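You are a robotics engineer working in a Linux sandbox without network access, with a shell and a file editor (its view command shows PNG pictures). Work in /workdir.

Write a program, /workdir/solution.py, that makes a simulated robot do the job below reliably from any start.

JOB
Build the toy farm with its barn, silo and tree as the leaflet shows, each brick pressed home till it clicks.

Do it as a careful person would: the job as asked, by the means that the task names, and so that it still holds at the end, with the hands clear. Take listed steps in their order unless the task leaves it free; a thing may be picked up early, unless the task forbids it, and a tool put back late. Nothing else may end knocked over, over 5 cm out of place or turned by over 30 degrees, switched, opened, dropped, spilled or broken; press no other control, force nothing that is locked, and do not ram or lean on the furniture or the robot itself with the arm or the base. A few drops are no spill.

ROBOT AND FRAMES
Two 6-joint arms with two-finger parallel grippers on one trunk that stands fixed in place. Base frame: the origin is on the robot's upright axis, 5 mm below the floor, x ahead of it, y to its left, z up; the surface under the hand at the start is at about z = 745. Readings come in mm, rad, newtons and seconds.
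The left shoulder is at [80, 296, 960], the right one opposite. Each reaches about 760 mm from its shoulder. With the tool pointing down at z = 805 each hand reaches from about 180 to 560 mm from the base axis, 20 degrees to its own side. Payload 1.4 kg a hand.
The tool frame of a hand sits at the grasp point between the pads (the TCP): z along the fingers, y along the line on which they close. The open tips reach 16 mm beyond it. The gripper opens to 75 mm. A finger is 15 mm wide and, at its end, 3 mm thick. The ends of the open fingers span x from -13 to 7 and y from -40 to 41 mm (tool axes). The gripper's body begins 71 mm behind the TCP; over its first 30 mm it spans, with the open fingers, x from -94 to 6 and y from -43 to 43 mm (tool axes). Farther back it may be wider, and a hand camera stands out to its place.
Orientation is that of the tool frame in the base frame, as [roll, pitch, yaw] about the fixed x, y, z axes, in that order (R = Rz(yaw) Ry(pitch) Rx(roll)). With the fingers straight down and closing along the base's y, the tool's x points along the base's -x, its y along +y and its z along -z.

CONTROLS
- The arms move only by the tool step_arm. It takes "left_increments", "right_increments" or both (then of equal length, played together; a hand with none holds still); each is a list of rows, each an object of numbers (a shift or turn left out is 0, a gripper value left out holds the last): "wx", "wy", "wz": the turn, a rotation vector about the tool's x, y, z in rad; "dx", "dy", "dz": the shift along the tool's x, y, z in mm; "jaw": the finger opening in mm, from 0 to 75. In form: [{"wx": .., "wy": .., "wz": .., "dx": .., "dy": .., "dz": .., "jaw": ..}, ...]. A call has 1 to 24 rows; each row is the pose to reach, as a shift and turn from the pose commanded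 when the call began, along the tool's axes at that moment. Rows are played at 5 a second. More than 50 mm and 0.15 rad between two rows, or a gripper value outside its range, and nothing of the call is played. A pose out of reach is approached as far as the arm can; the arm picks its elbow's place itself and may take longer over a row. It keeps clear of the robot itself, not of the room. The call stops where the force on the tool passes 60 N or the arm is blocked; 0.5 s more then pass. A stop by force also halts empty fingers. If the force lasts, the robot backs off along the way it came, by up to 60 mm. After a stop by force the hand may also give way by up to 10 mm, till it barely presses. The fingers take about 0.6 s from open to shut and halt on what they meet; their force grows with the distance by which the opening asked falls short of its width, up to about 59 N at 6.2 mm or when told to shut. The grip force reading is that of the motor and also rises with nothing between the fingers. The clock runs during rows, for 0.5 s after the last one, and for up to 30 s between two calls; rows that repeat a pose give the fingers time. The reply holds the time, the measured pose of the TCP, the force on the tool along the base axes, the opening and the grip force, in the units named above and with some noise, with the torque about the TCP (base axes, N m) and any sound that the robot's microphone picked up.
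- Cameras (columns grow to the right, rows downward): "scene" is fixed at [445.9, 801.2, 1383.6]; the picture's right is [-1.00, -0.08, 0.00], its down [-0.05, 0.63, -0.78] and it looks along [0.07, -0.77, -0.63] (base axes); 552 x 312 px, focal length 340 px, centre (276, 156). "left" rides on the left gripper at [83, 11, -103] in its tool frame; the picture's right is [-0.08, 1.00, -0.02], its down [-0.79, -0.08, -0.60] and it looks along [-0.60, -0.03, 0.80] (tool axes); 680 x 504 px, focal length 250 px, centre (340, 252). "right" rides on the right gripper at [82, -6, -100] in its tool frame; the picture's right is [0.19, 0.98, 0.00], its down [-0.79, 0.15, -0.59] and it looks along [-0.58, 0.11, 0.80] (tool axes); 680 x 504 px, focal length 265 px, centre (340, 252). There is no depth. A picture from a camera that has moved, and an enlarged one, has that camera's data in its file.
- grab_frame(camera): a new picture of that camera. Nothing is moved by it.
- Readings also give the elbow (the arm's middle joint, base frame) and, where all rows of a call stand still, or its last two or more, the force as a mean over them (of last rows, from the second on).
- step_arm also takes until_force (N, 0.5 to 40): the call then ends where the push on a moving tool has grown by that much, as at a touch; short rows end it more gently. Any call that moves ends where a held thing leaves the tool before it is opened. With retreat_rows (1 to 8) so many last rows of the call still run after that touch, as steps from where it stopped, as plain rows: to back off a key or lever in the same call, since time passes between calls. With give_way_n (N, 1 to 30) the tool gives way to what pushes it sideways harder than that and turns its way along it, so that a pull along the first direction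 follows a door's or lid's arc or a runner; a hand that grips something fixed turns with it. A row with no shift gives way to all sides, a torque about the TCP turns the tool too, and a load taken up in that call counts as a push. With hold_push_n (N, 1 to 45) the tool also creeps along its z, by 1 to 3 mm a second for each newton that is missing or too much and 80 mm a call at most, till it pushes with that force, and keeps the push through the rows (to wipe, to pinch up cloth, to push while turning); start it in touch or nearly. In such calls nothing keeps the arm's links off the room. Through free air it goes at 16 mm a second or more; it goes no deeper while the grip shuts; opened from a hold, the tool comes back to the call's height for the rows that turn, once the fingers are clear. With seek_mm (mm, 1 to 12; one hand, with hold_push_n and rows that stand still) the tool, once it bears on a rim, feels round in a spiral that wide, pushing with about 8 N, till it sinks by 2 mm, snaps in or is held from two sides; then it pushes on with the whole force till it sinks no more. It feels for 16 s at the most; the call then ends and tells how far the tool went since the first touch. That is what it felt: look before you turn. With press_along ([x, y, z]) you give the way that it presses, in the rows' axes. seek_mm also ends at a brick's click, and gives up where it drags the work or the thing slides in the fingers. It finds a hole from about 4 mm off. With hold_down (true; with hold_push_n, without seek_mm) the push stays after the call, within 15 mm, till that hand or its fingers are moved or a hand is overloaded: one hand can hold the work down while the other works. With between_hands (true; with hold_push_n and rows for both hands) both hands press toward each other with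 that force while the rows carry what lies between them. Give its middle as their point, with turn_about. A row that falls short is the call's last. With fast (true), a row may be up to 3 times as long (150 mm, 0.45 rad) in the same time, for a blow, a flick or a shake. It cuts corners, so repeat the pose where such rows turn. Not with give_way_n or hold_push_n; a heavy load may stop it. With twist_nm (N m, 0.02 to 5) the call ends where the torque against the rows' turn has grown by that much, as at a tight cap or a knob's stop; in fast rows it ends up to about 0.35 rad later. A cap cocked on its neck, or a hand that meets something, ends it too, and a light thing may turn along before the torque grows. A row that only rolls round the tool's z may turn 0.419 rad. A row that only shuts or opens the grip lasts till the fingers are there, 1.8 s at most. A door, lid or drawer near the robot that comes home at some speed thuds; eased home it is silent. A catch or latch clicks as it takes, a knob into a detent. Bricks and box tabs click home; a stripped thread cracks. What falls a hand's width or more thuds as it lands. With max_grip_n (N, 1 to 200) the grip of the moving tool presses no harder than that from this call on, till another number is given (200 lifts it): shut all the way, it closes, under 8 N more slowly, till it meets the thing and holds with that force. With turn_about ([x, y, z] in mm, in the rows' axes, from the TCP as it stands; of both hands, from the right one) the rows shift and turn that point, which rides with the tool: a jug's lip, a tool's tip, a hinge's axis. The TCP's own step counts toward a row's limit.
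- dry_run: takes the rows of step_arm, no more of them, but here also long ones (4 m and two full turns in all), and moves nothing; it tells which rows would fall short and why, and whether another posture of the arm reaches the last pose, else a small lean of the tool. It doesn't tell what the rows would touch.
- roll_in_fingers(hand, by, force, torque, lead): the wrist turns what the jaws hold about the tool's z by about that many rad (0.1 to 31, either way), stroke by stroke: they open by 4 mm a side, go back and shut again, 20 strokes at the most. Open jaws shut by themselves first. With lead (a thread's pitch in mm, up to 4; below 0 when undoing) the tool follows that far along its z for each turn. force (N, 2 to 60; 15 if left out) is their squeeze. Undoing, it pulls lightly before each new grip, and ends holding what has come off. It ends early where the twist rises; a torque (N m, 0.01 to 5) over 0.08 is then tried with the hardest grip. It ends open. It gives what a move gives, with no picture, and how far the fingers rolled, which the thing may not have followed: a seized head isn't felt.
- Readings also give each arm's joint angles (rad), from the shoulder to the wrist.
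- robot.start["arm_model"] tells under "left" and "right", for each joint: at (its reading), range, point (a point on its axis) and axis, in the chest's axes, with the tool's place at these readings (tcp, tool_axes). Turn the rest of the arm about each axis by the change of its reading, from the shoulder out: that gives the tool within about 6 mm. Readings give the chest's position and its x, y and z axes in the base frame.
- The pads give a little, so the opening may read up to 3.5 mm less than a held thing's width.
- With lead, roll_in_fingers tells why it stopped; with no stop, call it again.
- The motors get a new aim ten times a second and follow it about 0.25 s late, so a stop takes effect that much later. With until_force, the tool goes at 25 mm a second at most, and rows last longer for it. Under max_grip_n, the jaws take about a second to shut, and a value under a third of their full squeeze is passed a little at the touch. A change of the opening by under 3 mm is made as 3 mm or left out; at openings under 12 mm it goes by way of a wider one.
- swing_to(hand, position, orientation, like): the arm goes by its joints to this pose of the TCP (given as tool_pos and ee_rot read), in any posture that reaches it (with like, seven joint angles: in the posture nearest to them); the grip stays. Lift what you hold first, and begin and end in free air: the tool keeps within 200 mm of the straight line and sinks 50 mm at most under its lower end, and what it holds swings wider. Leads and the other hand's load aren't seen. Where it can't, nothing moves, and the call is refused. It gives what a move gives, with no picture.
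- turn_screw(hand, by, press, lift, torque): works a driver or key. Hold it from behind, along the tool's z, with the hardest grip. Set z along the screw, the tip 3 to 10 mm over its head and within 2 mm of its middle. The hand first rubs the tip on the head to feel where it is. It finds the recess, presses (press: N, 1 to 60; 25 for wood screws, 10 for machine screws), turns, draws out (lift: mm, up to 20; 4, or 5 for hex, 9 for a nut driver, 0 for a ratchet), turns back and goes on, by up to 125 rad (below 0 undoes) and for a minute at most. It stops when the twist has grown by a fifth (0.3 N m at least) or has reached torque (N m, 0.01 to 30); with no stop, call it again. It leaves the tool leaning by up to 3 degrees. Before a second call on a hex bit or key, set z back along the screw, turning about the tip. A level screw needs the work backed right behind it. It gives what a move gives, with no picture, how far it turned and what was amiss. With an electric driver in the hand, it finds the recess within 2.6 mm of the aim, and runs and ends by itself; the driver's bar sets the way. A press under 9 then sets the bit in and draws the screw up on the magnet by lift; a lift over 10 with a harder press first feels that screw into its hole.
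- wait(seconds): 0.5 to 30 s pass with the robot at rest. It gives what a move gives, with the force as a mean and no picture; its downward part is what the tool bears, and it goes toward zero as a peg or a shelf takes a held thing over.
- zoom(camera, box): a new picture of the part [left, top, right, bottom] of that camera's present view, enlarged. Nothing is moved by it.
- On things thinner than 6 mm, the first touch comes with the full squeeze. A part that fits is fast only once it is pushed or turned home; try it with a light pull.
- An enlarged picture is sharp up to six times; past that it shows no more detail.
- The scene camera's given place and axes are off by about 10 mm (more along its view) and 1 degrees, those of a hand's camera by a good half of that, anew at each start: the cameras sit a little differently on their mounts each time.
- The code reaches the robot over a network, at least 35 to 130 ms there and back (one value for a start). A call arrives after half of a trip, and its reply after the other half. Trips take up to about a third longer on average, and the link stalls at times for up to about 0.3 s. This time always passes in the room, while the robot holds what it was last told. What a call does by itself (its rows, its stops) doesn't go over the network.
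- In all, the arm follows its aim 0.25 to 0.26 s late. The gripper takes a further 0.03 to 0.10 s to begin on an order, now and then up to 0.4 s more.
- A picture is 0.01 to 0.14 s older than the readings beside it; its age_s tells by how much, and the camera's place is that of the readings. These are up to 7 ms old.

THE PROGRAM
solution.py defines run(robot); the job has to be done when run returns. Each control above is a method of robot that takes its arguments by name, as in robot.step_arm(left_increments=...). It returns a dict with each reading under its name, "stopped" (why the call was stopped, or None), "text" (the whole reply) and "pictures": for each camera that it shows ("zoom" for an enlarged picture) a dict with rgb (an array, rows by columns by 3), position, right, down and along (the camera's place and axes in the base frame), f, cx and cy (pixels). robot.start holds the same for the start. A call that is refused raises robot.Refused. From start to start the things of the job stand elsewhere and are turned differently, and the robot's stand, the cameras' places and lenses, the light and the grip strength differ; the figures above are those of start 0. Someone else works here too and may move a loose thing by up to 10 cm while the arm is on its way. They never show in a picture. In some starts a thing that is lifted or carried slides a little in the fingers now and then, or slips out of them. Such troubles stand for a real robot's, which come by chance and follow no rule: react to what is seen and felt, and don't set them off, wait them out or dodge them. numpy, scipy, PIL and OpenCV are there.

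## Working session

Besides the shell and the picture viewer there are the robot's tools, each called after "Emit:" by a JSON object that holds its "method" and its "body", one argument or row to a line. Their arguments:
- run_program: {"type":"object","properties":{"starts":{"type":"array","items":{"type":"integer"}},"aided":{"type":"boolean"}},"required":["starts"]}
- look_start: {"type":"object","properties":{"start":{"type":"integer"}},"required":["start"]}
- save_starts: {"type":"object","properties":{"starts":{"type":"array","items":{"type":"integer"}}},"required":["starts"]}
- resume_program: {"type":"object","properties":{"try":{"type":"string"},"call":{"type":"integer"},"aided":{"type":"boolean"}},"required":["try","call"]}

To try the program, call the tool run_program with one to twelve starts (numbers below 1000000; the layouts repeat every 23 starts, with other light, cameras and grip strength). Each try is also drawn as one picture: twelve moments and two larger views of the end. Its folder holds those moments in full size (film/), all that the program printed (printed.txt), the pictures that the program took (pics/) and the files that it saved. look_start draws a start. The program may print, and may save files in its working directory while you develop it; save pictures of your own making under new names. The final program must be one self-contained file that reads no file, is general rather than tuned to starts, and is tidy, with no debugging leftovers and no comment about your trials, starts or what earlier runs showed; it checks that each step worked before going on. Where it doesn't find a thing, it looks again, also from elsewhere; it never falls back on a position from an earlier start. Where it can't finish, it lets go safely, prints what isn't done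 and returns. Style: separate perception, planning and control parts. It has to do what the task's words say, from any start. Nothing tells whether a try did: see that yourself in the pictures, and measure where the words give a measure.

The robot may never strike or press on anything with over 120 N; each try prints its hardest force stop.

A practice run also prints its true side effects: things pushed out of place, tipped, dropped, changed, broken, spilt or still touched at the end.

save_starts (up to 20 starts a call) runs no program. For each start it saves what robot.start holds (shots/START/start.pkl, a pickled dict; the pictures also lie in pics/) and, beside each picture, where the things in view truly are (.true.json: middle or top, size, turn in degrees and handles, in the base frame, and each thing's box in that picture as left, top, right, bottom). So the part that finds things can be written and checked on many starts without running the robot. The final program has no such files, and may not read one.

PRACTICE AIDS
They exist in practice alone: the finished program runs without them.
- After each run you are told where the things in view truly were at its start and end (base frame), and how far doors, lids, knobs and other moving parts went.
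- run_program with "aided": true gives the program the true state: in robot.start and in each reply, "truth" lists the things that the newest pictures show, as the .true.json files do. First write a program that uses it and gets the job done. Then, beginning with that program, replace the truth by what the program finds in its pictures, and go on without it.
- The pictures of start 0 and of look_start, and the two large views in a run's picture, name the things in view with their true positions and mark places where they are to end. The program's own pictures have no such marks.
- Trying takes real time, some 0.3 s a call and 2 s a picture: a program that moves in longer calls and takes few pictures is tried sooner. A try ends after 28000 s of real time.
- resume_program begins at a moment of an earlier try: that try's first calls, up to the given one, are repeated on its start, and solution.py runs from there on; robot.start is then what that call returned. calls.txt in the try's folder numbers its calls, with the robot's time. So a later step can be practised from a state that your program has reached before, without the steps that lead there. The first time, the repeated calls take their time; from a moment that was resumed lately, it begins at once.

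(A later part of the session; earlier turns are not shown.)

Emit:
{"method": "run_program", "body": {
  "starts": [181,200,201,202,203,205,206,207,208,209,210,211]
}}

```text
start 181: the program ran to its end; ended at 1066 s after 862 calls; force stops 0; side effects: none; picture: runs/043_start181/film.png
truly, at the start (base frame, mm): beige base plate middle [454.0, 151.0, 749.0], turned 9.0 degrees; red two-by-three brick middle [405.0, 602.0, 755.0], turned -136.0 degrees; red two-by-three brick middle [627.0, 172.0, 755.0], turned -27.0 degrees; yellow two-by-two brick middle [446.0, -338.0, 755.0], turned -76.0 degrees; red two-by-three brick middle [605.0, 347.0, 755.0], turned -177.0 degrees; red two-by-three brick middle [429.0, 457.0, 755.0], turned 2.0 degrees; white three-by-six building plate middle [759.0, 458.0, 749.0], turned -39.0 degrees; red two-by-three brick middle [378.0, -96.0, 755.0], turned -34.0 degrees; grey two-by-three sloped brick middle [455.0, 33.0, 755.0], turned -55.0 degrees; grey two-by-three sloped brick middle [571.0, 498.0, 755.0], turned 67.0 degrees; grey two-by-three sloped brick middle [373.0, -164.0, 755.0], turned 9.0 degrees; grey two-by-three sloped brick middle [557.0, -178.0, 755.0], turned -18.0 degrees; white two-by-three building tile middle [712.0, 279.0, 747.0], turned 6.0 degrees; blue round brick middle [451.0, -32.0, 755.0], turned 159.0 degrees; white round brick middle [743.0, 367.0, 755.0], turned 42.0 degrees; blue round brick middle [630.0, -45.0, 755.0], turned -78.0 degrees
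truly, at the end (base frame, mm): beige base plate middle [451.0, 152.0, 749.0], turned 9.0 degrees; red two-by-three brick middle [518.0, 138.0, 781.0], turned 99.0 degrees; red two-by-three brick middle [486.0, 133.0, 807.0], turned 99.0 degrees; red two-by-three brick middle [455.0, 128.0, 781.0], turned 99.0 degrees; red two-by-three brick middle [518.0, 138.0, 762.0], turned -81.0 degrees; white three-by-six building plate middle [486.0, 133.0, 794.0], turned 9.0 degrees; red two-by-three brick middle [455.0, 128.0, 762.0], turned 99.0 degrees; grey two-by-three sloped brick middle [518.0, 138.0, 807.0], turned 9.0 degrees; grey two-by-three sloped brick middle [502.0, 135.0, 826.0], turned 9.0 degrees; grey two-by-three sloped brick middle [455.0, 128.0, 806.0], turned -171.0 degrees; grey two-by-three sloped brick middle [470.0, 130.0, 826.0], turned -171.0 degrees; white two-by-three building tile middle [486.0, 133.0, 836.0], turned -81.0 degrees; blue round brick middle [393.0, 110.0, 762.0], turned -171.0 degrees; white round brick middle [393.0, 110.0, 819.0], turned 9.0 degrees; blue round brick middle [393.0, 110.0, 800.0], turned -81.0 degrees; white round brick middle [393.0, 110.0, 781.0], turned 99.0 degrees
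The farm is built.

start 200: the program ran to its end; ended at 1180 s after 909 calls; force stops 0; side effects: none; picture: runs/043_start200/film.png
truly, at the start (base frame, mm): beige base plate middle [506.0, -135.0, 747.0], turned -102.0 degrees; red two-by-three brick middle [517.0, -359.0, 753.0], turned -80.0 degrees; red two-by-three brick middle [379.0, -113.0, 753.0], turned -132.0 degrees; yellow two-by-two brick middle [475.0, -256.0, 753.0], turned 145.0 degrees; red two-by-three brick middle [535.0, 231.0, 753.0], turned 38.0 degrees; red two-by-three brick middle [474.0, 311.0, 753.0], turned 148.0 degrees; white three-by-six building plate middle [673.0, 197.0, 747.0], turned 70.0 degrees; red two-by-three brick middle [359.0, 53.0, 753.0], turned -88.0 degrees; grey two-by-three sloped brick middle [304.0, -167.0, 753.0], turned -137.0 degrees; grey two-by-three sloped brick middle [453.0, -434.0, 753.0], turned -1.0 degrees; grey two-by-three sloped brick middle [355.0, 208.0, 753.0], turned 13.0 degrees; grey two-by-three sloped brick middle [374.0, -334.0, 753.0], turned 133.0 degrees; white two-by-three building tile middle [519.0, 119.0, 744.0], turned -87.0 degrees; blue round brick middle [276.0, -486.0, 753.0], turned -31.0 degrees; white round brick middle [603.0, 352.0, 753.0], turned -35.0 degrees; blue round brick middle [288.0, -75.0, 753.0], turned 171.0 degrees
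truly, at the end (base frame, mm): beige base plate middle [442.0, -138.0, 747.0], turned -102.0 degrees; red two-by-three brick middle [466.0, -144.0, 759.0], turned -12.0 degrees; red two-by-three brick middle [479.0, -81.0, 759.0], turned 168.0 degrees; yellow two-by-two brick middle [480.0, -114.0, 759.0], turned 168.0 degrees; red two-by-three brick middle [472.0, -112.0, 804.0], turned -12.0 degrees; red two-by-three brick middle [465.0, -144.0, 779.0], turned -12.0 degrees; white three-by-six building plate middle [472.0, -112.0, 791.0], turned 77.0 degrees; red two-by-three brick middle [479.0, -81.0, 779.0], turned 168.0 degrees; grey two-by-three sloped brick middle [476.0, -97.0, 823.0], turned 78.0 degrees; grey two-by-three sloped brick middle [479.0, -81.0, 804.0], turned 77.0 degrees; grey two-by-three sloped brick middle [469.0, -128.0, 823.0], turned -102.0 degrees; grey two-by-three sloped brick middle [465.0, -144.0, 804.0], turned -103.0 degrees; white two-by-three building tile middle [472.0, -112.0, 834.0], turned 168.0 degrees; blue round brick middle [460.0, -208.0, 798.0], turned 78.0 degrees; white round brick middle [460.0, -208.0, 817.0], turned 168.0 degrees; blue round brick middle [460.0, -208.0, 759.0], turned 77.0 degrees
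Setback: the grey slope is not where it was.
Setback: the grey slope is not where it was.
The farm is built.

start 201: the program ran to its end; ended at 1184 s after 928 calls; force stops 0; side effects: none; picture: runs/043_start201/film.png
truly, at the start (base frame, mm): beige base plate middle [542.0, 104.0, 748.0], turned -72.0 degrees; red two-by-three brick middle [443.0, -148.0, 754.0], turned -29.0 degrees; red two-by-three brick middle [457.0, -351.0, 754.0], turned -128.0 degrees; yellow two-by-two brick middle [615.0, 234.0, 754.0], turned 151.0 degrees; red two-by-three brick middle [402.0, -253.0, 754.0], turned 93.0 degrees; red two-by-three brick middle [630.0, -52.0, 754.0], turned -20.0 degrees; white three-by-six building plate middle [405.0, 318.0, 748.0], turned -17.0 degrees; red two-by-three brick middle [649.0, -278.0, 754.0], turned -149.0 degrees; grey two-by-three sloped brick middle [430.0, -4.0, 754.0], turned 51.0 degrees; grey two-by-three sloped brick middle [659.0, 10.0, 754.0], turned -16.0 degrees; grey two-by-three sloped brick middle [478.0, -241.0, 754.0], turned -11.0 degrees; grey two-by-three sloped brick middle [700.0, 454.0, 754.0], turned -8.0 degrees; white two-by-three building tile middle [378.0, 488.0, 746.0], turned -129.0 degrees; blue round brick middle [407.0, 385.0, 754.0], turned -4.0 degrees; white round brick middle [497.0, 375.0, 754.0], turned 40.0 degrees; blue round brick middle [604.0, 527.0, 754.0], turned 68.0 degrees
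truly, at the end (base frame, mm): beige base plate middle [457.0, 154.0, 748.0], turned -73.0 degrees; red two-by-three brick middle [462.0, 222.0, 780.0], turned 17.0 degrees; red two-by-three brick middle [480.0, 161.0, 761.0], turned -163.0 degrees; yellow two-by-two brick middle [479.0, 194.0, 761.0], turned 107.0 degrees; red two-by-three brick middle [462.0, 222.0, 761.0], turned -163.0 degrees; red two-by-three brick middle [471.0, 192.0, 805.0], turned 17.0 degrees; white three-by-six building plate middle [471.0, 192.0, 793.0], turned -73.0 degrees; red two-by-three brick middle [480.0, 161.0, 780.0], turned -163.0 degrees; grey two-by-three sloped brick middle [462.0, 222.0, 805.0], turned 107.0 degrees; grey two-by-three sloped brick middle [476.0, 176.0, 825.0], turned -73.0 degrees; grey two-by-three sloped brick middle [480.0, 161.0, 805.0], turned -73.0 degrees; grey two-by-three sloped brick middle [467.0, 207.0, 825.0], turned 106.0 degrees; white two-by-three building tile middle [471.0, 192.0, 835.0], turned -163.0 degrees; blue round brick middle [506.0, 102.0, 761.0], turned -73.0 degrees; white round brick middle [506.0, 102.0, 780.0], turned 17.0 degrees; blue round brick middle [506.0, 102.0, 799.0], turned 17.0 degrees
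The farm is built.

start 202: the program ran to its end; ended at 1073 s after 832 calls; force stops 0; side effects: none; picture: runs/043_start202/film.png
truly, at the start (base frame, mm): beige base plate middle [412.0, 127.0, 738.0], turned 17.0 degrees; red two-by-three brick middle [242.0, 414.0, 744.0], turned -64.0 degrees; red two-by-three brick middle [506.0, -79.0, 744.0], turned 108.0 degrees; yellow two-by-two brick middle [565.0, -35.0, 744.0], turned 11.0 degrees; red two-by-three brick middle [452.0, -210.0, 744.0], turned -90.0 degrees; red two-by-three brick middle [327.0, 508.0, 744.0], turned 89.0 degrees; white three-by-six building plate middle [329.0, 326.0, 738.0], turned 24.0 degrees; red two-by-three brick middle [603.0, 171.0, 744.0], turned -136.0 degrees; grey two-by-three sloped brick middle [462.0, -139.0, 744.0], turned 106.0 degrees; grey two-by-three sloped brick middle [351.0, -84.0, 744.0], turned 37.0 degrees; grey two-by-three sloped brick middle [375.0, -166.0, 744.0], turned 158.0 degrees; grey two-by-three sloped brick middle [412.0, 548.0, 744.0], turned 17.0 degrees; white two-by-three building tile middle [447.0, 275.0, 736.0], turned -90.0 degrees; blue round brick middle [640.0, -7.0, 744.0], turned 23.0 degrees; white round brick middle [389.0, 267.0, 744.0], turned 170.0 degrees; blue round brick middle [479.0, 475.0, 744.0], turned 74.0 degrees
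truly, at the end (base frame, mm): beige base plate middle [418.0, 135.0, 738.0], turned 15.0 degrees; red two-by-three brick middle [455.0, 121.0, 795.0], turned 105.0 degrees; red two-by-three brick middle [424.0, 112.0, 750.0], turned 105.0 degrees; yellow two-by-two brick middle [457.0, 113.0, 751.0], turned 15.0 degrees; red two-by-three brick middle [424.0, 112.0, 770.0], turned -75.0 degrees; red two-by-three brick middle [486.0, 129.0, 750.0], turned 105.0 degrees; white three-by-six building plate middle [455.0, 121.0, 782.0], turned 15.0 degrees; red two-by-three brick middle [486.0, 129.0, 770.0], turned -75.0 degrees; grey two-by-three sloped brick middle [439.0, 116.0, 815.0], turned -165.0 degrees; grey two-by-three sloped brick middle [424.0, 112.0, 795.0], turned -165.0 degrees; grey two-by-three sloped brick middle [470.0, 125.0, 815.0], turned 15.0 degrees; grey two-by-three sloped brick middle [486.0, 129.0, 795.0], turned 16.0 degrees; white two-by-three building tile middle [455.0, 121.0, 825.0], turned -75.0 degrees; blue round brick middle [364.0, 88.0, 789.0], turned 16.0 degrees; white round brick middle [364.0, 87.0, 770.0], turned 106.0 degrees; blue round brick middle [364.0, 87.0, 751.0], turned 15.0 degrees
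The farm is built.

start 203: the program ran to its end; ended at 1072 s after 836 calls; force stops 0; side effects: none; picture: runs/043_start203/film.png
truly, at the start (base frame, mm): beige base plate middle [418.0, 108.0, 749.0], turned -94.0 degrees; red two-by-three brick middle [529.0, -98.0, 756.0], turned -102.0 degrees; red two-by-three brick middle [372.0, 358.0, 756.0], turned -158.0 degrees; yellow two-by-two brick middle [458.0, -154.0, 756.0], turned 21.0 degrees; red two-by-three brick middle [291.0, -256.0, 756.0], turned -66.0 degrees; red two-by-three brick middle [577.0, 226.0, 756.0], turned 101.0 degrees; white three-by-six building plate middle [464.0, 458.0, 749.0], turned 95.0 degrees; red two-by-three brick middle [367.0, -255.0, 756.0], turned -178.0 degrees; grey two-by-three sloped brick middle [324.0, 584.0, 756.0], turned 120.0 degrees; grey two-by-three sloped brick middle [565.0, 121.0, 756.0], turned -127.0 degrees; grey two-by-three sloped brick middle [392.0, 285.0, 756.0], turned 3.0 degrees; grey two-by-three sloped brick middle [309.0, -9.0, 756.0], turned -131.0 degrees; white two-by-three building tile middle [323.0, 227.0, 747.0], turned -68.0 degrees; blue round brick middle [409.0, -28.0, 756.0], turned -47.0 degrees; white round brick middle [418.0, -301.0, 756.0], turned 136.0 degrees; blue round brick middle [626.0, -292.0, 756.0], turned -39.0 degrees
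truly, at the end (base frame, mm): beige base plate middle [414.0, 107.0, 749.0], turned -95.0 degrees; red two-by-three brick middle [438.0, 105.0, 781.0], turned -5.0 degrees; red two-by-three brick middle [443.0, 169.0, 762.0], turned 175.0 degrees; yellow two-by-two brick middle [449.0, 136.0, 762.0], turned -5.0 degrees; red two-by-three brick middle [443.0, 169.0, 781.0], turned 175.0 degrees; red two-by-three brick middle [438.0, 105.0, 762.0], turned -5.0 degrees; white three-by-six building plate middle [441.0, 137.0, 794.0], turned -95.0 degrees; red two-by-three brick middle [441.0, 137.0, 807.0], turned 175.0 degrees; grey two-by-three sloped brick middle [442.0, 153.0, 826.0], turned 85.0 degrees; grey two-by-three sloped brick middle [440.0, 121.0, 826.0], turned -95.0 degrees; grey two-by-three sloped brick middle [438.0, 105.0, 807.0], turned -95.0 degrees; grey two-by-three sloped brick middle [443.0, 169.0, 807.0], turned 85.0 degrees; white two-by-three building tile middle [441.0, 137.0, 837.0], turned -5.0 degrees; blue round brick middle [441.0, 40.0, 762.0], turned -5.0 degrees; white round brick middle [441.0, 41.0, 820.0], turned 175.0 degrees; blue round brick middle [441.0, 40.0, 801.0], turned -5.0 degrees
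The farm is built.

start 205: the program ran to its end; ended at 1091 s after 843 calls; force stops 0; side effects: none; picture: runs/043_start205/film.png
truly, at the start (base frame, mm): beige base plate middle [409.0, -100.0, 745.0], turned 124.0 degrees; red two-by-three brick middle [331.0, -432.0, 751.0], turned 139.0 degrees; red two-by-three brick middle [532.0, -529.0, 751.0], turned -75.0 degrees; yellow two-by-two brick middle [448.0, 388.0, 751.0], turned -18.0 degrees; red two-by-three brick middle [319.0, 122.0, 751.0], turned -23.0 degrees; red two-by-three brick middle [379.0, 235.0, 751.0], turned -18.0 degrees; white three-by-six building plate middle [551.0, 396.0, 745.0], turned -161.0 degrees; red two-by-three brick middle [583.0, 327.0, 751.0], turned -161.0 degrees; grey two-by-three sloped brick middle [501.0, 184.0, 751.0], turned -60.0 degrees; grey two-by-three sloped brick middle [472.0, -389.0, 751.0], turned -163.0 degrees; grey two-by-three sloped brick middle [594.0, -83.0, 751.0], turned -160.0 degrees; grey two-by-three sloped brick middle [400.0, -454.0, 751.0], turned -19.0 degrees; white two-by-three building tile middle [330.0, 305.0, 743.0], turned -128.0 degrees; blue round brick middle [497.0, -292.0, 751.0], turned -102.0 degrees; white round brick middle [409.0, -271.0, 751.0], turned -123.0 degrees; blue round brick middle [307.0, -214.0, 751.0], turned 104.0 degrees
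truly, at the end (base frame, mm): beige base plate middle [398.0, -98.0, 745.0], turned 122.0 degrees; red two-by-three brick middle [385.0, -31.0, 758.0], turned -148.0 degrees; red two-by-three brick middle [419.0, -85.0, 777.0], turned 32.0 degrees; yellow two-by-two brick middle [409.0, -54.0, 758.0], turned -58.0 degrees; red two-by-three brick middle [419.0, -85.0, 758.0], turned 32.0 degrees; red two-by-three brick middle [385.0, -31.0, 777.0], turned -148.0 degrees; white three-by-six building plate middle [402.0, -58.0, 790.0], turned 122.0 degrees; red two-by-three brick middle [402.0, -58.0, 803.0], turned -148.0 degrees; grey two-by-three sloped brick middle [410.0, -72.0, 822.0], turned -58.0 degrees; grey two-by-three sloped brick middle [385.0, -31.0, 803.0], turned 122.0 degrees; grey two-by-three sloped brick middle [394.0, -45.0, 822.0], turned 122.0 degrees; grey two-by-three sloped brick middle [419.0, -85.0, 803.0], turned -58.0 degrees; white two-by-three building tile middle [402.0, -58.0, 833.0], turned -148.0 degrees; blue round brick middle [459.0, -136.0, 796.0], turned -148.0 degrees; white round brick middle [459.0, -136.0, 777.0], turned -148.0 degrees; blue round brick middle [459.0, -136.0, 758.0], turned 32.0 degrees
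Setback: the white tile is not where it was.
Setback: the left arm did not get there: out of reach.
The farm is built.

start 206: the program ran to its end; ended at 1158 s after 1003 calls; force stops 0; side effects: none; picture: runs/043_start206/film.png
truly, at the start (base frame, mm): beige base plate middle [545.0, 112.0, 752.0], turned -11.0 degrees; red two-by-three brick middle [477.0, 551.0, 758.0], turned -76.0 degrees; red two-by-three brick middle [373.0, 351.0, 758.0], turned 20.0 degrees; yellow two-by-two brick middle [336.0, -257.0, 758.0], turned -7.0 degrees; red two-by-three brick middle [587.0, -230.0, 758.0], turned 27.0 degrees; red two-by-three brick middle [352.0, 185.0, 758.0], turned 132.0 degrees; white three-by-six building plate middle [476.0, 251.0, 752.0], turned 165.0 degrees; red two-by-three brick middle [574.0, 227.0, 758.0], turned 154.0 degrees; grey two-by-three sloped brick middle [488.0, -328.0, 758.0], turned 153.0 degrees; grey two-by-three sloped brick middle [541.0, 480.0, 758.0], turned 72.0 degrees; grey two-by-three sloped brick middle [562.0, -131.0, 758.0], turned 103.0 degrees; grey two-by-three sloped brick middle [476.0, -147.0, 758.0], turned -12.0 degrees; white two-by-three building tile middle [429.0, 440.0, 750.0], turned -119.0 degrees; blue round brick middle [334.0, 132.0, 758.0], turned 47.0 degrees; white round brick middle [660.0, 407.0, 758.0], turned -95.0 degrees; blue round brick middle [538.0, 362.0, 758.0], turned 61.0 degrees
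truly, at the end (base frame, mm): beige base plate middle [457.0, 119.0, 752.0], turned -10.0 degrees; red two-by-three brick middle [461.0, 142.0, 784.0], turned -100.0 degrees; red two-by-three brick middle [461.0, 142.0, 765.0], turned 80.0 degrees; red two-by-three brick middle [398.0, 153.0, 765.0], turned 80.0 degrees; white three-by-six building plate middle [430.0, 148.0, 797.0], turned 170.0 degrees; red two-by-three brick middle [398.0, 153.0, 784.0], turned 80.0 degrees; grey two-by-three sloped brick middle [398.0, 153.0, 810.0], turned 170.0 degrees; grey two-by-three sloped brick middle [461.0, 142.0, 810.0], turned -10.0 degrees; grey two-by-three sloped brick middle [446.0, 145.0, 829.0], turned -10.0 degrees; grey two-by-three sloped brick middle [414.0, 150.0, 829.0], turned 170.0 degrees; white two-by-three building tile middle [430.0, 147.0, 840.0], turned -100.0 degrees; blue round brick middle [526.0, 139.0, 803.0], turned 170.0 degrees; white round brick middle [526.0, 139.0, 822.0], turned -100.0 degrees; blue round brick middle [526.0, 139.0, 765.0], turned -10.0 degrees; white round brick middle [526.0, 139.0, 784.0], turned 80.0 degrees; grey round brick middle [526.0, 139.0, 842.0], turned -100.0 degrees
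The farm is built.

start 207: the program ran to its end; ended at 1182 s after 944 calls; force stops 0; side effects: none; picture: runs/043_start207/film.png
truly, at the start (base frame, mm): beige base plate middle [435.0, -43.0, 750.0], turned -92.0 degrees; red two-by-three brick middle [489.0, -287.0, 757.0], turned -50.0 degrees; red two-by-three brick middle [353.0, -398.0, 757.0], turned -148.0 degrees; yellow two-by-two brick middle [393.0, -178.0, 757.0], turned 121.0 degrees; red two-by-three brick middle [484.0, -177.0, 757.0], turned 43.0 degrees; red two-by-three brick middle [614.0, -202.0, 757.0], turned 136.0 degrees; white three-by-six building plate middle [528.0, 210.0, 750.0], turned 0.0 degrees; red two-by-three brick middle [621.0, -114.0, 757.0], turned -136.0 degrees; grey two-by-three sloped brick middle [501.0, 304.0, 757.0], turned 111.0 degrees; grey two-by-three sloped brick middle [326.0, -87.0, 757.0], turned 111.0 degrees; grey two-by-three sloped brick middle [402.0, -236.0, 757.0], turned 100.0 degrees; grey two-by-three sloped brick middle [454.0, 408.0, 757.0], turned 43.0 degrees; white two-by-three building tile middle [699.0, 388.0, 748.0], turned 171.0 degrees; blue round brick middle [470.0, 139.0, 757.0], turned 130.0 degrees; white round brick middle [625.0, -352.0, 757.0], turned -2.0 degrees; blue round brick middle [532.0, -470.0, 757.0], turned -38.0 degrees
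truly, at the end (base frame, mm): beige base plate middle [433.0, -41.0, 750.0], turned -91.0 degrees; red two-by-three brick middle [457.0, -42.0, 763.0], turned -1.0 degrees; red two-by-three brick middle [458.0, 22.0, 782.0], turned 179.0 degrees; yellow two-by-two brick middle [465.0, -10.0, 763.0], turned 179.0 degrees; red two-by-three brick middle [458.0, 22.0, 763.0], turned -1.0 degrees; red two-by-three brick middle [457.0, -42.0, 782.0], turned 179.0 degrees; white three-by-six building plate middle [457.0, -10.0, 795.0], turned -91.0 degrees; red two-by-three brick middle [457.0, -10.0, 808.0], turned -1.0 degrees; grey two-by-three sloped brick middle [458.0, 6.0, 827.0], turned 89.0 degrees; grey two-by-three sloped brick middle [458.0, 22.0, 808.0], turned 89.0 degrees; grey two-by-three sloped brick middle [457.0, -42.0, 808.0], turned -91.0 degrees; grey two-by-three sloped brick middle [457.0, -26.0, 827.0], turned -91.0 degrees; white two-by-three building tile middle [457.0, -10.0, 838.0], turned 179.0 degrees; blue round brick middle [464.0, -106.0, 801.0], turned 89.0 degrees; white round brick middle [464.0, -106.0, 782.0], turned -1.0 degrees; blue round brick middle [464.0, -106.0, 763.0], turned -1.0 degrees
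Setback: the right arm did not get there: out of reach.
The farm is built.

start 208: the program ran to its end; ended at 1223 s after 833 calls; force stops 0; side effects: none; picture: runs/043_start208/film.png
truly, at the start (base frame, mm): beige base plate middle [494.0, -114.0, 749.0], turned -65.0 degrees; red two-by-three brick middle [466.0, -401.0, 755.0], turned -61.0 degrees; red two-by-three brick middle [498.0, 335.0, 755.0], turned -112.0 degrees; yellow two-by-two brick middle [320.0, -175.0, 755.0], turned -127.0 degrees; red two-by-three brick middle [671.0, 124.0, 755.0], turned -145.0 degrees; red two-by-three brick middle [606.0, 86.0, 755.0], turned -138.0 degrees; white three-by-six building plate middle [677.0, 347.0, 749.0], turned 138.0 degrees; red two-by-three brick middle [371.0, -398.0, 755.0], turned 178.0 degrees; grey two-by-three sloped brick middle [526.0, -488.0, 755.0], turned -117.0 degrees; grey two-by-three sloped brick middle [535.0, 136.0, 755.0], turned -8.0 degrees; grey two-by-three sloped brick middle [500.0, -250.0, 755.0], turned 3.0 degrees; grey two-by-three sloped brick middle [768.0, 222.0, 755.0], turned 34.0 degrees; white two-by-three building tile middle [392.0, 66.0, 747.0], turned -35.0 degrees; blue round brick middle [284.0, -529.0, 755.0], turned -139.0 degrees; white round brick middle [333.0, -244.0, 755.0], turned 143.0 degrees; blue round brick middle [551.0, -300.0, 755.0], turned -171.0 degrees
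truly, at the end (base frame, mm): beige base plate middle [445.0, -138.0, 749.0], turned -65.0 degrees; red two-by-three brick middle [450.0, -206.0, 762.0], turned 25.0 degrees; red two-by-three brick middle [450.0, -206.0, 781.0], turned -155.0 degrees; yellow two-by-two brick middle [429.0, -180.0, 762.0], turned 115.0 degrees; red two-by-three brick middle [436.0, -177.0, 807.0], turned -155.0 degrees; red two-by-three brick middle [423.0, -148.0, 781.0], turned -155.0 degrees; white three-by-six building plate middle [436.0, -177.0, 794.0], turned 115.0 degrees; red two-by-three brick middle [423.0, -148.0, 762.0], turned 25.0 degrees; grey two-by-three sloped brick middle [423.0, -148.0, 807.0], turned 115.0 degrees; grey two-by-three sloped brick middle [443.0, -192.0, 826.0], turned -65.0 degrees; grey two-by-three sloped brick middle [450.0, -206.0, 807.0], turned -65.0 degrees; grey two-by-three sloped brick middle [430.0, -163.0, 826.0], turned 115.0 degrees; white two-by-three building tile middle [436.0, -177.0, 837.0], turned 25.0 degrees; blue round brick middle [389.0, -93.0, 800.0], turned 25.0 degrees; white round brick middle [389.0, -93.0, 781.0], turned -155.0 degrees; blue round brick middle [389.0, -93.0, 762.0], turned -65.0 degrees
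Setback: the red brick is not where it was.
The farm is built.

start 209: the program ran to its end; ended at 993 s after 770 calls; force stops 0; side effects: none; picture: runs/043_start209/film.png
truly, at the start (base frame, mm): beige base plate middle [400.0, -65.0, 736.0], turned -93.0 degrees; red two-by-three brick middle [366.0, 349.0, 742.0], turned -18.0 degrees; red two-by-three brick middle [532.0, -119.0, 742.0], turned 120.0 degrees; yellow two-by-two brick middle [304.0, -387.0, 742.0], turned 93.0 degrees; red two-by-three brick middle [464.0, 166.0, 742.0], turned -11.0 degrees; red two-by-three brick middle [306.0, -312.0, 742.0], turned -19.0 degrees; white three-by-six building plate middle [280.0, -79.0, 736.0], turned -97.0 degrees; red two-by-three brick middle [500.0, -320.0, 742.0], turned -66.0 degrees; grey two-by-three sloped brick middle [451.0, 62.0, 742.0], turned -126.0 degrees; grey two-by-three sloped brick middle [402.0, -201.0, 742.0], turned -109.0 degrees; grey two-by-three sloped brick middle [708.0, 336.0, 742.0], turned 45.0 degrees; grey two-by-three sloped brick middle [506.0, 333.0, 742.0], turned 57.0 degrees; white two-by-three building tile middle [677.0, 400.0, 733.0], turned 119.0 degrees; blue round brick middle [575.0, 14.0, 742.0], turned 26.0 degrees; white round brick middle [386.0, 147.0, 742.0], turned -12.0 degrees; blue round brick middle [305.0, -181.0, 742.0], turned -33.0 degrees
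truly, at the end (base frame, mm): beige base plate middle [397.0, -63.0, 736.0], turned -94.0 degrees; red two-by-three brick middle [424.0, -33.0, 793.0], turned 176.0 degrees; red two-by-three brick middle [426.0, -1.0, 748.0], turned 176.0 degrees; yellow two-by-two brick middle [432.0, -33.0, 748.0], turned -94.0 degrees; red two-by-three brick middle [426.0, -1.0, 768.0], turned -4.0 degrees; red two-by-three brick middle [421.0, -65.0, 768.0], turned -4.0 degrees; white three-by-six building plate middle [424.0, -33.0, 780.0], turned -94.0 degrees; red two-by-three brick middle [421.0, -65.0, 748.0], turned -4.0 degrees; grey two-by-three sloped brick middle [426.0, -1.0, 793.0], turned 86.0 degrees; grey two-by-three sloped brick middle [421.0, -65.0, 793.0], turned -94.0 degrees; grey two-by-three sloped brick middle [422.0, -49.0, 812.0], turned -94.0 degrees; grey two-by-three sloped brick middle [425.0, -17.0, 812.0], turned 86.0 degrees; white two-by-three building tile middle [424.0, -33.0, 823.0], turned 176.0 degrees; blue round brick middle [424.0, -129.0, 787.0], turned -4.0 degrees; white round brick middle [424.0, -129.0, 768.0], turned -4.0 degrees; blue round brick middle [424.0, -129.0, 748.0], turned -94.0 degrees
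The farm is built.

start 210: the program ran to its end; ended at 1032 s after 840 calls; force stops 0; side effects: none; picture: runs/043_start210/film.png
truly, at the start (base frame, mm): beige base plate middle [585.0, -13.0, 747.0], turned -3.0 degrees; red two-by-three brick middle [355.0, -239.0, 753.0], turned -96.0 degrees; red two-by-three brick middle [545.0, -305.0, 753.0], turned -59.0 degrees; yellow two-by-two brick middle [531.0, 123.0, 753.0], turned -137.0 degrees; red two-by-three brick middle [588.0, -193.0, 753.0], turned -45.0 degrees; red two-by-three brick middle [555.0, 470.0, 753.0], turned 172.0 degrees; white three-by-six building plate middle [304.0, 420.0, 747.0], turned 97.0 degrees; red two-by-three brick middle [342.0, 193.0, 753.0], turned -27.0 degrees; grey two-by-three sloped brick middle [426.0, 168.0, 753.0], turned -44.0 degrees; grey two-by-three sloped brick middle [426.0, -120.0, 753.0], turned -5.0 degrees; grey two-by-three sloped brick middle [350.0, 114.0, 753.0], turned 11.0 degrees; grey two-by-three sloped brick middle [391.0, 420.0, 753.0], turned -97.0 degrees; white two-by-three building tile middle [411.0, 281.0, 745.0], turned -3.0 degrees; blue round brick middle [359.0, 40.0, 753.0], turned -86.0 degrees; white round brick middle [686.0, 311.0, 753.0], turned -135.0 degrees; blue round brick middle [435.0, 107.0, 753.0], turned -69.0 degrees
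truly, at the end (base frame, mm): beige base plate middle [400.0, 7.0, 747.0], turned -2.0 degrees; red two-by-three brick middle [337.0, 33.0, 779.0], turned -92.0 degrees; red two-by-three brick middle [401.0, 31.0, 760.0], turned -92.0 degrees; yellow two-by-two brick middle [370.0, 40.0, 760.0], turned -92.0 degrees; red two-by-three brick middle [369.0, 32.0, 805.0], turned -92.0 degrees; red two-by-three brick middle [401.0, 31.0, 779.0], turned 88.0 degrees; white three-by-six building plate middle [369.0, 32.0, 792.0], turned -2.0 degrees; red two-by-three brick middle [337.0, 33.0, 760.0], turned -92.0 degrees; grey two-by-three sloped brick middle [401.0, 31.0, 805.0], turned -2.0 degrees; grey two-by-three sloped brick middle [353.0, 33.0, 824.0], turned 178.0 degrees; grey two-by-three sloped brick middle [385.0, 31.0, 824.0], turned -2.0 degrees; grey two-by-three sloped brick middle [337.0, 33.0, 805.0], turned 178.0 degrees; white two-by-three building tile middle [369.0, 32.0, 835.0], turned -92.0 degrees; blue round brick middle [465.0, 36.0, 798.0], turned -92.0 degrees; white round brick middle [465.0, 36.0, 818.0], turned 178.0 degrees; blue round brick middle [466.0, 36.0, 760.0], turned -92.0 degrees
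The farm is built.

start 211: the program ran to its end; ended at 757 s after 426 calls; force stops 0; side effects: none; picture: runs/043_start211/film.png
truly, at the start (base frame, mm): beige base plate middle [462.0, 62.0, 742.0], turned -109.0 degrees; red two-by-three brick middle [295.0, 104.0, 749.0], turned -31.0 degrees; red two-by-three brick middle [546.0, -286.0, 749.0], turned 50.0 degrees; yellow two-by-two brick middle [307.0, -139.0, 749.0], turned 84.0 degrees; red two-by-three brick middle [402.0, -397.0, 749.0], turned 46.0 degrees; red two-by-three brick middle [612.0, -141.0, 749.0], turned -105.0 degrees; white three-by-six building plate middle [473.0, 211.0, 742.0], turned -60.0 degrees; red two-by-three brick middle [316.0, 306.0, 749.0], turned -152.0 degrees; grey two-by-three sloped brick middle [467.0, 505.0, 749.0], turned -126.0 degrees; grey two-by-three sloped brick middle [360.0, -120.0, 749.0], turned 166.0 degrees; grey two-by-three sloped brick middle [562.0, 183.0, 749.0], turned -73.0 degrees; grey two-by-three sloped brick middle [363.0, 394.0, 749.0], turned -69.0 degrees; white two-by-three building tile middle [462.0, 332.0, 740.0], turned 53.0 degrees; blue round brick middle [323.0, 190.0, 749.0], turned -139.0 degrees; white round brick middle [301.0, 17.0, 749.0], turned 59.0 degrees; blue round brick middle [525.0, -161.0, 749.0], turned -8.0 degrees
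truly, at the end (base frame, mm): beige base plate middle [464.0, 65.0, 742.0], turned -108.0 degrees; red two-by-three brick middle [507.0, 118.0, 755.0], turned -18.0 degrees; red two-by-three brick middle [546.0, -286.0, 749.0], turned 50.0 degrees; yellow two-by-two brick middle [325.0, 93.0, 749.0], turned 22.0 degrees; red two-by-three brick middle [402.0, -397.0, 749.0], turned 46.0 degrees; red two-by-three brick middle [612.0, -141.0, 749.0], turned -105.0 degrees; white three-by-six building plate middle [473.0, 211.0, 742.0], turned -60.0 degrees; red two-by-three brick middle [316.0, 306.0, 749.0], turned -152.0 degrees; grey two-by-three sloped brick middle [467.0, 505.0, 749.0], turned -126.0 degrees; grey two-by-three sloped brick middle [360.0, -120.0, 749.0], turned 166.0 degrees; grey two-by-three sloped brick middle [562.0, 183.0, 749.0], turned -73.0 degrees; grey two-by-three sloped brick middle [363.0, 394.0, 749.0], turned -69.0 degrees; white two-by-three building tile middle [462.0, 332.0, 740.0], turned 53.0 degrees; blue round brick middle [323.0, 190.0, 749.0], turned -139.0 degrees; white round brick middle [301.0, 17.0, 749.0], turned 59.0 degrees; blue round brick middle [525.0, -161.0, 749.0], turned -8.0 degrees
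The left camera does not show the fingers clearly; going by its given place.
Setback: the red brick has slipped in the fingers.
Setback: the base plate is not where it was.
Setback: the base plate is not where it was.
Setback: the base plate is not where it was.
Setback: the base plate is not where it was.
Setback: the yellow brick is not where it was.
Setback: the yellow brick is not where it was.
Setback: the yellow brick is not where it was.
Setback: the yellow brick is not where it was.
Setback: the yellow brick is not where it was.
Setback: the yellow brick is not where it was.
Setback: the fingers did not close squarely on the yellow brick.
Setback: the yellow brick is not where it was.
Setback: the yellow brick is not where it was.
Setback: the yellow brick is not where it was.
Setback: the yellow brick is not where it was.
Setback: the yellow brick is not where it was.
Setback: the yellow brick is not where it was.
Setback: the yellow brick is not where it was.
Setback: the yellow brick is not where it was.
Setback: the fingers did not close squarely on the yellow brick.
Setback: the yellow brick is not where it was.
Setback: the yellow brick is not where it was.
Setback: the fingers did not close squarely on the yellow brick.
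Setback: the yellow brick has slipped in the fingers.
Setback: the yellow brick has slipped in the fingers.
Setback: the fingers did not close squarely on the yellow brick.
Giving up: the fingers did not close squarely on the yellow brick.
Not done: yellow brick of step 2, red brick of step 2, red brick of step 3, red brick of step 3, white plate of step 4, grey slope of step 5, red brick of step 5, grey slope of step 5, grey slope of step 6, grey slope of step 6, white tile of step 7, blue round of step 8, white round of step 8, blue round of step 9, white round of step 9, grey round of step 9, brown round of step 10, green beam of step 10, green brick of step 10.
```

```bash
cd /workdir && ls runs/043_start211/pics | head -12; grep -n -A32 "^def find_fingers" src/35_find.py; grep -n -B12 "^def find_fingers" src/35_find.py; python - <<'E'
import cv2,glob,numpy as np
f=sorted(glob.glob('/workdir/runs/043_start211/pics/*zoom*.png'))[:4]
ims=[cv2.resize(cv2.imread(x),(544,403)) for x in f]
cv2.imwrite('/workdir/view/a.png',np.vstack([np.hstack(ims[:2]),np.hstack(ims[2:])]))
E
head -14 runs/043_start211/calls.txt | cut -c1-200
```

```text
000_left.json
000_left.png
000_right.json
000_right.png
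000_scene.json
000_scene.png
007_zoom.json
007_zoom.png
011_zoom.json
011_zoom.png
015_zoom.json
015_zoom.png
1 0.8 s swing_to
2 1.5 s swing_to
3 5.3 s step_arm
4 7.3 s step_arm
5 8.0 s step_arm
6 8.1 s zoom
7 10.6 s step_arm
8 11.3 s step_arm
9 11.4 s zoom
10 14.9 s step_arm
11 15.6 s step_arm
12 15.7 s zoom
13 19.9 s step_arm
14 23.1 s step_arm
```

View /workdir/view/a.png

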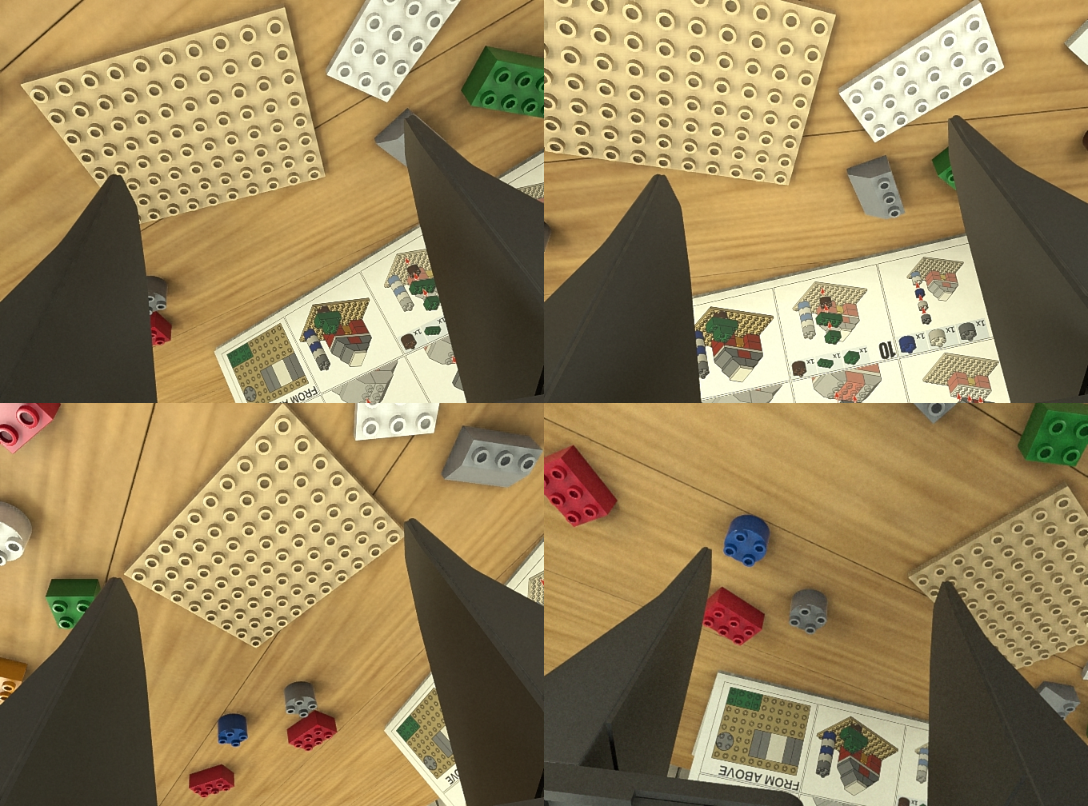

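```bash
cd /workdir && sed -n 1,76p src/30_vision.py; sed -n 88,207p src/30_vision.py; cat runs/043_start211/pics/007_zoom.json runs/043_start211/pics/000_left.json
```

```text
# ======================================================================================
# Perception: pictures, and fitting models to their edges
# ======================================================================================


def sample(image, pixels, smooth=cv2.INTER_LINEAR):
    """An image's values at an array of pixel positions; 0 outside of it."""
    flat = pixels.reshape(-1, 2)
    grid = np.resize(flat, (len(flat) // 512 + 1, 512, 2)).astype(np.float32)
    values = cv2.remap(image, grid, None, smooth).reshape(-1, *image.shape[2:])
    return values[:len(flat)].reshape(pixels.shape[:-1] + image.shape[2:])


class View:
    """A picture with its camera's pose, its gradients, and the part that the hand leaves clear."""

    def __init__(self, picture, camera):
        self.camera, self.focal = camera, picture["f"]
        self.centre = np.array([picture["cx"], picture["cy"]]) - 0.5
        self.image = cv2.GaussianBlur(picture["rgb"].astype(np.float32), (0, 0), 0.8)
        self.across = cv2.Scharr(self.image, -1, 1, 0, scale=1 / 32)
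        self.down = cv2.Scharr(self.image, -1, 0, 1, scale=1 / 32)
        self.clear = np.zeros(self.image.shape[:2], np.uint8)
        self.clear[3:-3, 3:-3] = 1

        def total(channels):
            return cv2.transform(channels, np.ones((1, 3)))

        xx, yy, xy = total(self.across ** 2), total(self.down ** 2), total(self.across * self.down)
        grain = np.sqrt(np.percentile((xx + yy)[::4, ::4], 30))
        floor = (0.3 + grain + 0.002 * cv2.blur(total(self.image), (9, 9))) ** 2
        # Two channels for the direction of an edge (at twice its angle), two for the way it gets brighter.
        strength = xx + yy + floor
        root = np.sqrt(2.4 * strength)
        self.field = cv2.merge([(xx - yy) / strength, 2 * xy / strength,
                                total(self.across) / root, total(self.down) / root])

    @property
    def eye(self):
        return self.camera[:3, 3]

    def project(self, points):
        local = apply(inverse(self.camera), points)
        return local[..., :2] / np.maximum(local[..., 2:], 1.0) * self.focal + self.centre

    def on_level(self, pixels, level):
        rays = np.c_[(pixels - self.centre) / self.focal, np.ones(len(pixels))] @ self.camera[:3, :3].T
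        return self.eye + rays * ((level - self.eye[2]) / np.minimum(rays[:, 2:], -0.2))

    def pixels_per_mm(self, point):
        return self.focal / max(apply(inverse(self.camera), point)[2], 30.0)

    def sees(self, points):
        return sample(self.clear, self.project(points), cv2.INTER_NEAREST) > 0

    def region(self, corners, margin=None):
        """Which pixels a convex body takes up."""
        outline = cv2.convexHull(self.project(corners).clip(-8000, 8000).round().astype(np.int32))
        mask = cv2.fillConvexPoly(np.zeros_like(self.clear), outline, 1)
        if margin is not None:
            cv2.polylines(mask, [outline], True, 1, max(3, round(2 * margin * self.focal / 140)))
        return mask > 0

    def cover(self, corners, margin=1.5):
        self.clear[self.region(corners, margin)] = 0

    def without(self, bodies):
        view = copy.copy(self)
        view.clear = self.clear * ~np.any([self.region(corners) for corners in bodies], 0)
        return view

    def shrunk(self, scale):
        image = cv2.resize(self.image, None, fx=scale, fy=scale, interpolation=cv2.INTER_AREA)
        cx, cy = (self.centre + 0.5) * scale
        view = View({"rgb": image, "f": self.focal * scale, "cx": cx, "cy": cy}, self.camera)
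        view.clear &= cv2.resize(self.clear, view.clear.shape[::-1], interpolation=cv2.INTER_NEAREST)

    def trace(self, edges, place):
        """Those edge samples that are in view, with their pixels and their normals in the picture."""
        edges = edges[self.sees(apply(place, edges[:, :3]))]
        pixels = self.project(apply(place, edges[:, :3]))
        along = unit(self.project(apply(place, edges[:, :3] + 0.1 * edges[:, 3:6])) - pixels)
        return edges, pixels, np.c_[-along[:, 1], along[:, 0]]

    def agreement(self, edges, pixels, normals, field=None):
        """For each sample, from -1 to 1, how well the picture shows such an edge at the pixels."""
        x, y, sign = normals[:, 0], normals[:, 1], edges[:, 6]
        plain = sign == 0
        wanted = np.c_[(x * x - y * y) * plain, 2 * x * y * plain, x * sign, y * sign].astype(np.float32)
        return np.einsum("...ij,ij->...i", sample(self.field if field is None else field, pixels), wanted)

    def edge_offsets(self, edges, pixels, normals, reach):
        """How far along its normal each sample's edge lies, and whether there is one."""
        steps = np.linspace(-reach, reach, int(np.clip(2 * reach, 4, 14)) * 2 + 1)
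        line = pixels[:, None] + normals[:, None] * steps[:, None]
        aside = np.c_[normals[:, 1], -normals[:, 0]][:, None]
        slope = sum(sample(gradient, line + k * aside, cv2.INTER_CUBIC) * normals[:, axis, None, None]
                    for axis, gradient in enumerate((self.across, self.down)) for k in (-1, 1))
        sign = edges[:, 6:]
        response = np.where(sign == 0, norm(slope), (slope.sum(2) * sign).clip(0) * 0.7) / 2
        before, middle, after = response[:, :-2], response[:, 1:-1], response[:, 2:]
        peaks = (middle > before) & (middle >= after)
        merit = peaks * np.sqrt(middle) * np.exp(-(steps[1:-1] / reach) ** 2)
        best = np.arange(len(edges)), merit.argmax(1)
        fine = (before - after)[best] / np.minimum(2 * (before + after - 2 * middle)[best], -1e-6)
        weight = peaks[best] * middle[best] ** 2 / (middle[best] ** 2 + 2.0)
        return steps[1:-1][best[1]] + fine.clip(-1, 1) * (steps[1] - steps[0]), weight


@dataclass
class Fit:
    """A model's pose in a view, how well its outline and studs agree, and the share of it in view."""
    place: np.ndarray
    outline: float = 0.0
    studs: float = 0.0
    share: float = 0.0

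    @property
    def score(self):
        return (self.outline + self.studs) / 2


def edges_from(view, model, place, shown=None):
    """The edges of a model that face the camera. `shown` tells which points are not hidden by other things."""
    edges = model.edges_seen(apply(inverse(place), view.eye))
    return edges[shown(apply(place, edges[:, :3]))] if shown else edges


def rate(view, edges, place):
    seen, pixels, normals = view.trace(edges, place)
    if len(seen) < 12:
        return Fit(place)
    agreement, plain = view.agreement(seen, pixels, normals), seen[:, 6] == 0
    outline, studs = (agreement[part].mean() if part.sum() > 5 else agreement.mean() for part in (plain, ~plain))
    return Fit(place, outline, studs, len(seen) / len(edges))


def slide_to_edges(view, edges, place, reach):
    """Shifts a model across the picture, by up to `reach` mm, to where it agrees best."""
    edges, pixels, normals = view.trace(edges[::len(edges) // 500 * 2 + 1], place)
    if len(edges) < 12:
        return place, 0.0
    scale = view.pixels_per_mm(apply(place, edges[:, :3].mean(0)))
    stride = max(1.0, 0.4 * scale)
    count = int(reach * scale / stride) + 1
    shifts = np.mgrid[-count:count + 1, -count:count + 1].reshape(2, -1).T * stride
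    field = view.field if stride < 1.5 else cv2.GaussianBlur(view.field, (0, 0), stride / 2)
    merit = view.agreement(edges, pixels + shifts[:, None], normals, field).mean(1)
    return shifted(place, view.camera[:3, :2] @ shifts[merit.argmax()] / scale), merit.max()


def fit_edges(view, edges, place, spread, reaches=(1.5, 1.0, 0.7, 0.5), expected=None):
    """Moves a model onto the picture's edges. `spread` is how far its pose may be from the expected one."""
    expected = place if expected is None else expected
    for reach in reaches:
        seen, pixels, normals = view.trace(edges, place)
        if len(seen) < 12:
            return Fit(place)
        points = seen[:, :3]
        scale = view.pixels_per_mm(apply(place, points.mean(0)))
        window = max(reach * scale, 1.0 + 1.5 * reach)
        offsets, weight = view.edge_offsets(seen, pixels, normals, window)
        nudges = np.diag([0.01] * 3 + [1e-4] * 3)
        slopes = np.stack([((view.project(apply(place @ twist_pose(nudge), points)) - pixels) * normals).sum(1)
                           / nudge.sum() for nudge in nudges], 1)
        noise = 0.4 + 0.08 * scale
        firmness = np.diag(1 / np.asarray(spread, float) ** 2)
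        pull = -firmness @ pose_twist(inverse(expected) @ place)
        change = np.zeros(6)
        for tolerance in (window, window / 2, window / 3, window / 4):
            trust = weight / (1 + ((offsets - slopes @ change) / tolerance) ** 2) ** 2 / noise ** 2
            change = np.linalg.solve(slopes.T * trust @ slopes + firmness, slopes.T * trust @ offsets + pull)
        place = place @ twist_pose(change)
    return rate(view, edges, place)


def finger_edges(opening):
    """The outline of the finger ends as the hand's camera sees it."""
    lines = []
    for side in (-1, 1):
        tip, low, high = finger_sections(opening, side)[:3]
        lines += [(tip[1], low[1]), (low[1], high[1]), (tip[0], tip[1]), (tip[0], tip[3]),
                  (tip[3], low[3]), (low[3], high[3])]
    shares = np.linspace(0.1, 0.9, 9)[:, None]
    return np.vstack([np.c_[a + shares * (b - a), np.tile(unit(b - a), (9, 1)), np.zeros(9)] for a, b in lines])


def find_fingers(view, opening):
    """The grip frame in a view whose camera pose is given in the tool's frame."""
    edges, nominal = finger_edges(opening), pose(None, UP * TIP_REACH)
    sight = unit(nominal[:3, 3] - view.eye)
    tries = [slide_to_edges(view, edges, shifted(nominal, sight * depth), 16) for depth in range(-18, 19, 3)]
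    start = max(tries, key=lambda result: result[1])[0]
    return fit_edges(view, edges, start, [20] * 3 + [0.4 * DEG] * 3, expected=nominal)


{"position": [311.7, 202.3, 1013.6], "right": [0.4976, 0.862, 0.096], "down": [0.5157, -0.3831, 0.7663], "along": [0.6974, -0.3318, -0.6352], "f": 567.2, "cx": 375.7, "cy": 311.5, "age_s": 0.039}{"position": [297.1, 260.5, 1054.9], "right": [0.1573, 0.9839, 0.0845], "down": [0.7401, -0.174, 0.6496], "along": [0.6538, -0.0396, -0.7557], "f": 259.1, "cx": 340.0, "cy": 252.0, "age_s": 0.04}
```

Emit:
{"method": "save_starts", "body": {
  "starts": [211]
}}

```text
shots/211: start.pkl, pics/000_scene.true.json, pics/000_right.true.json, pics/000_left.true.json
```

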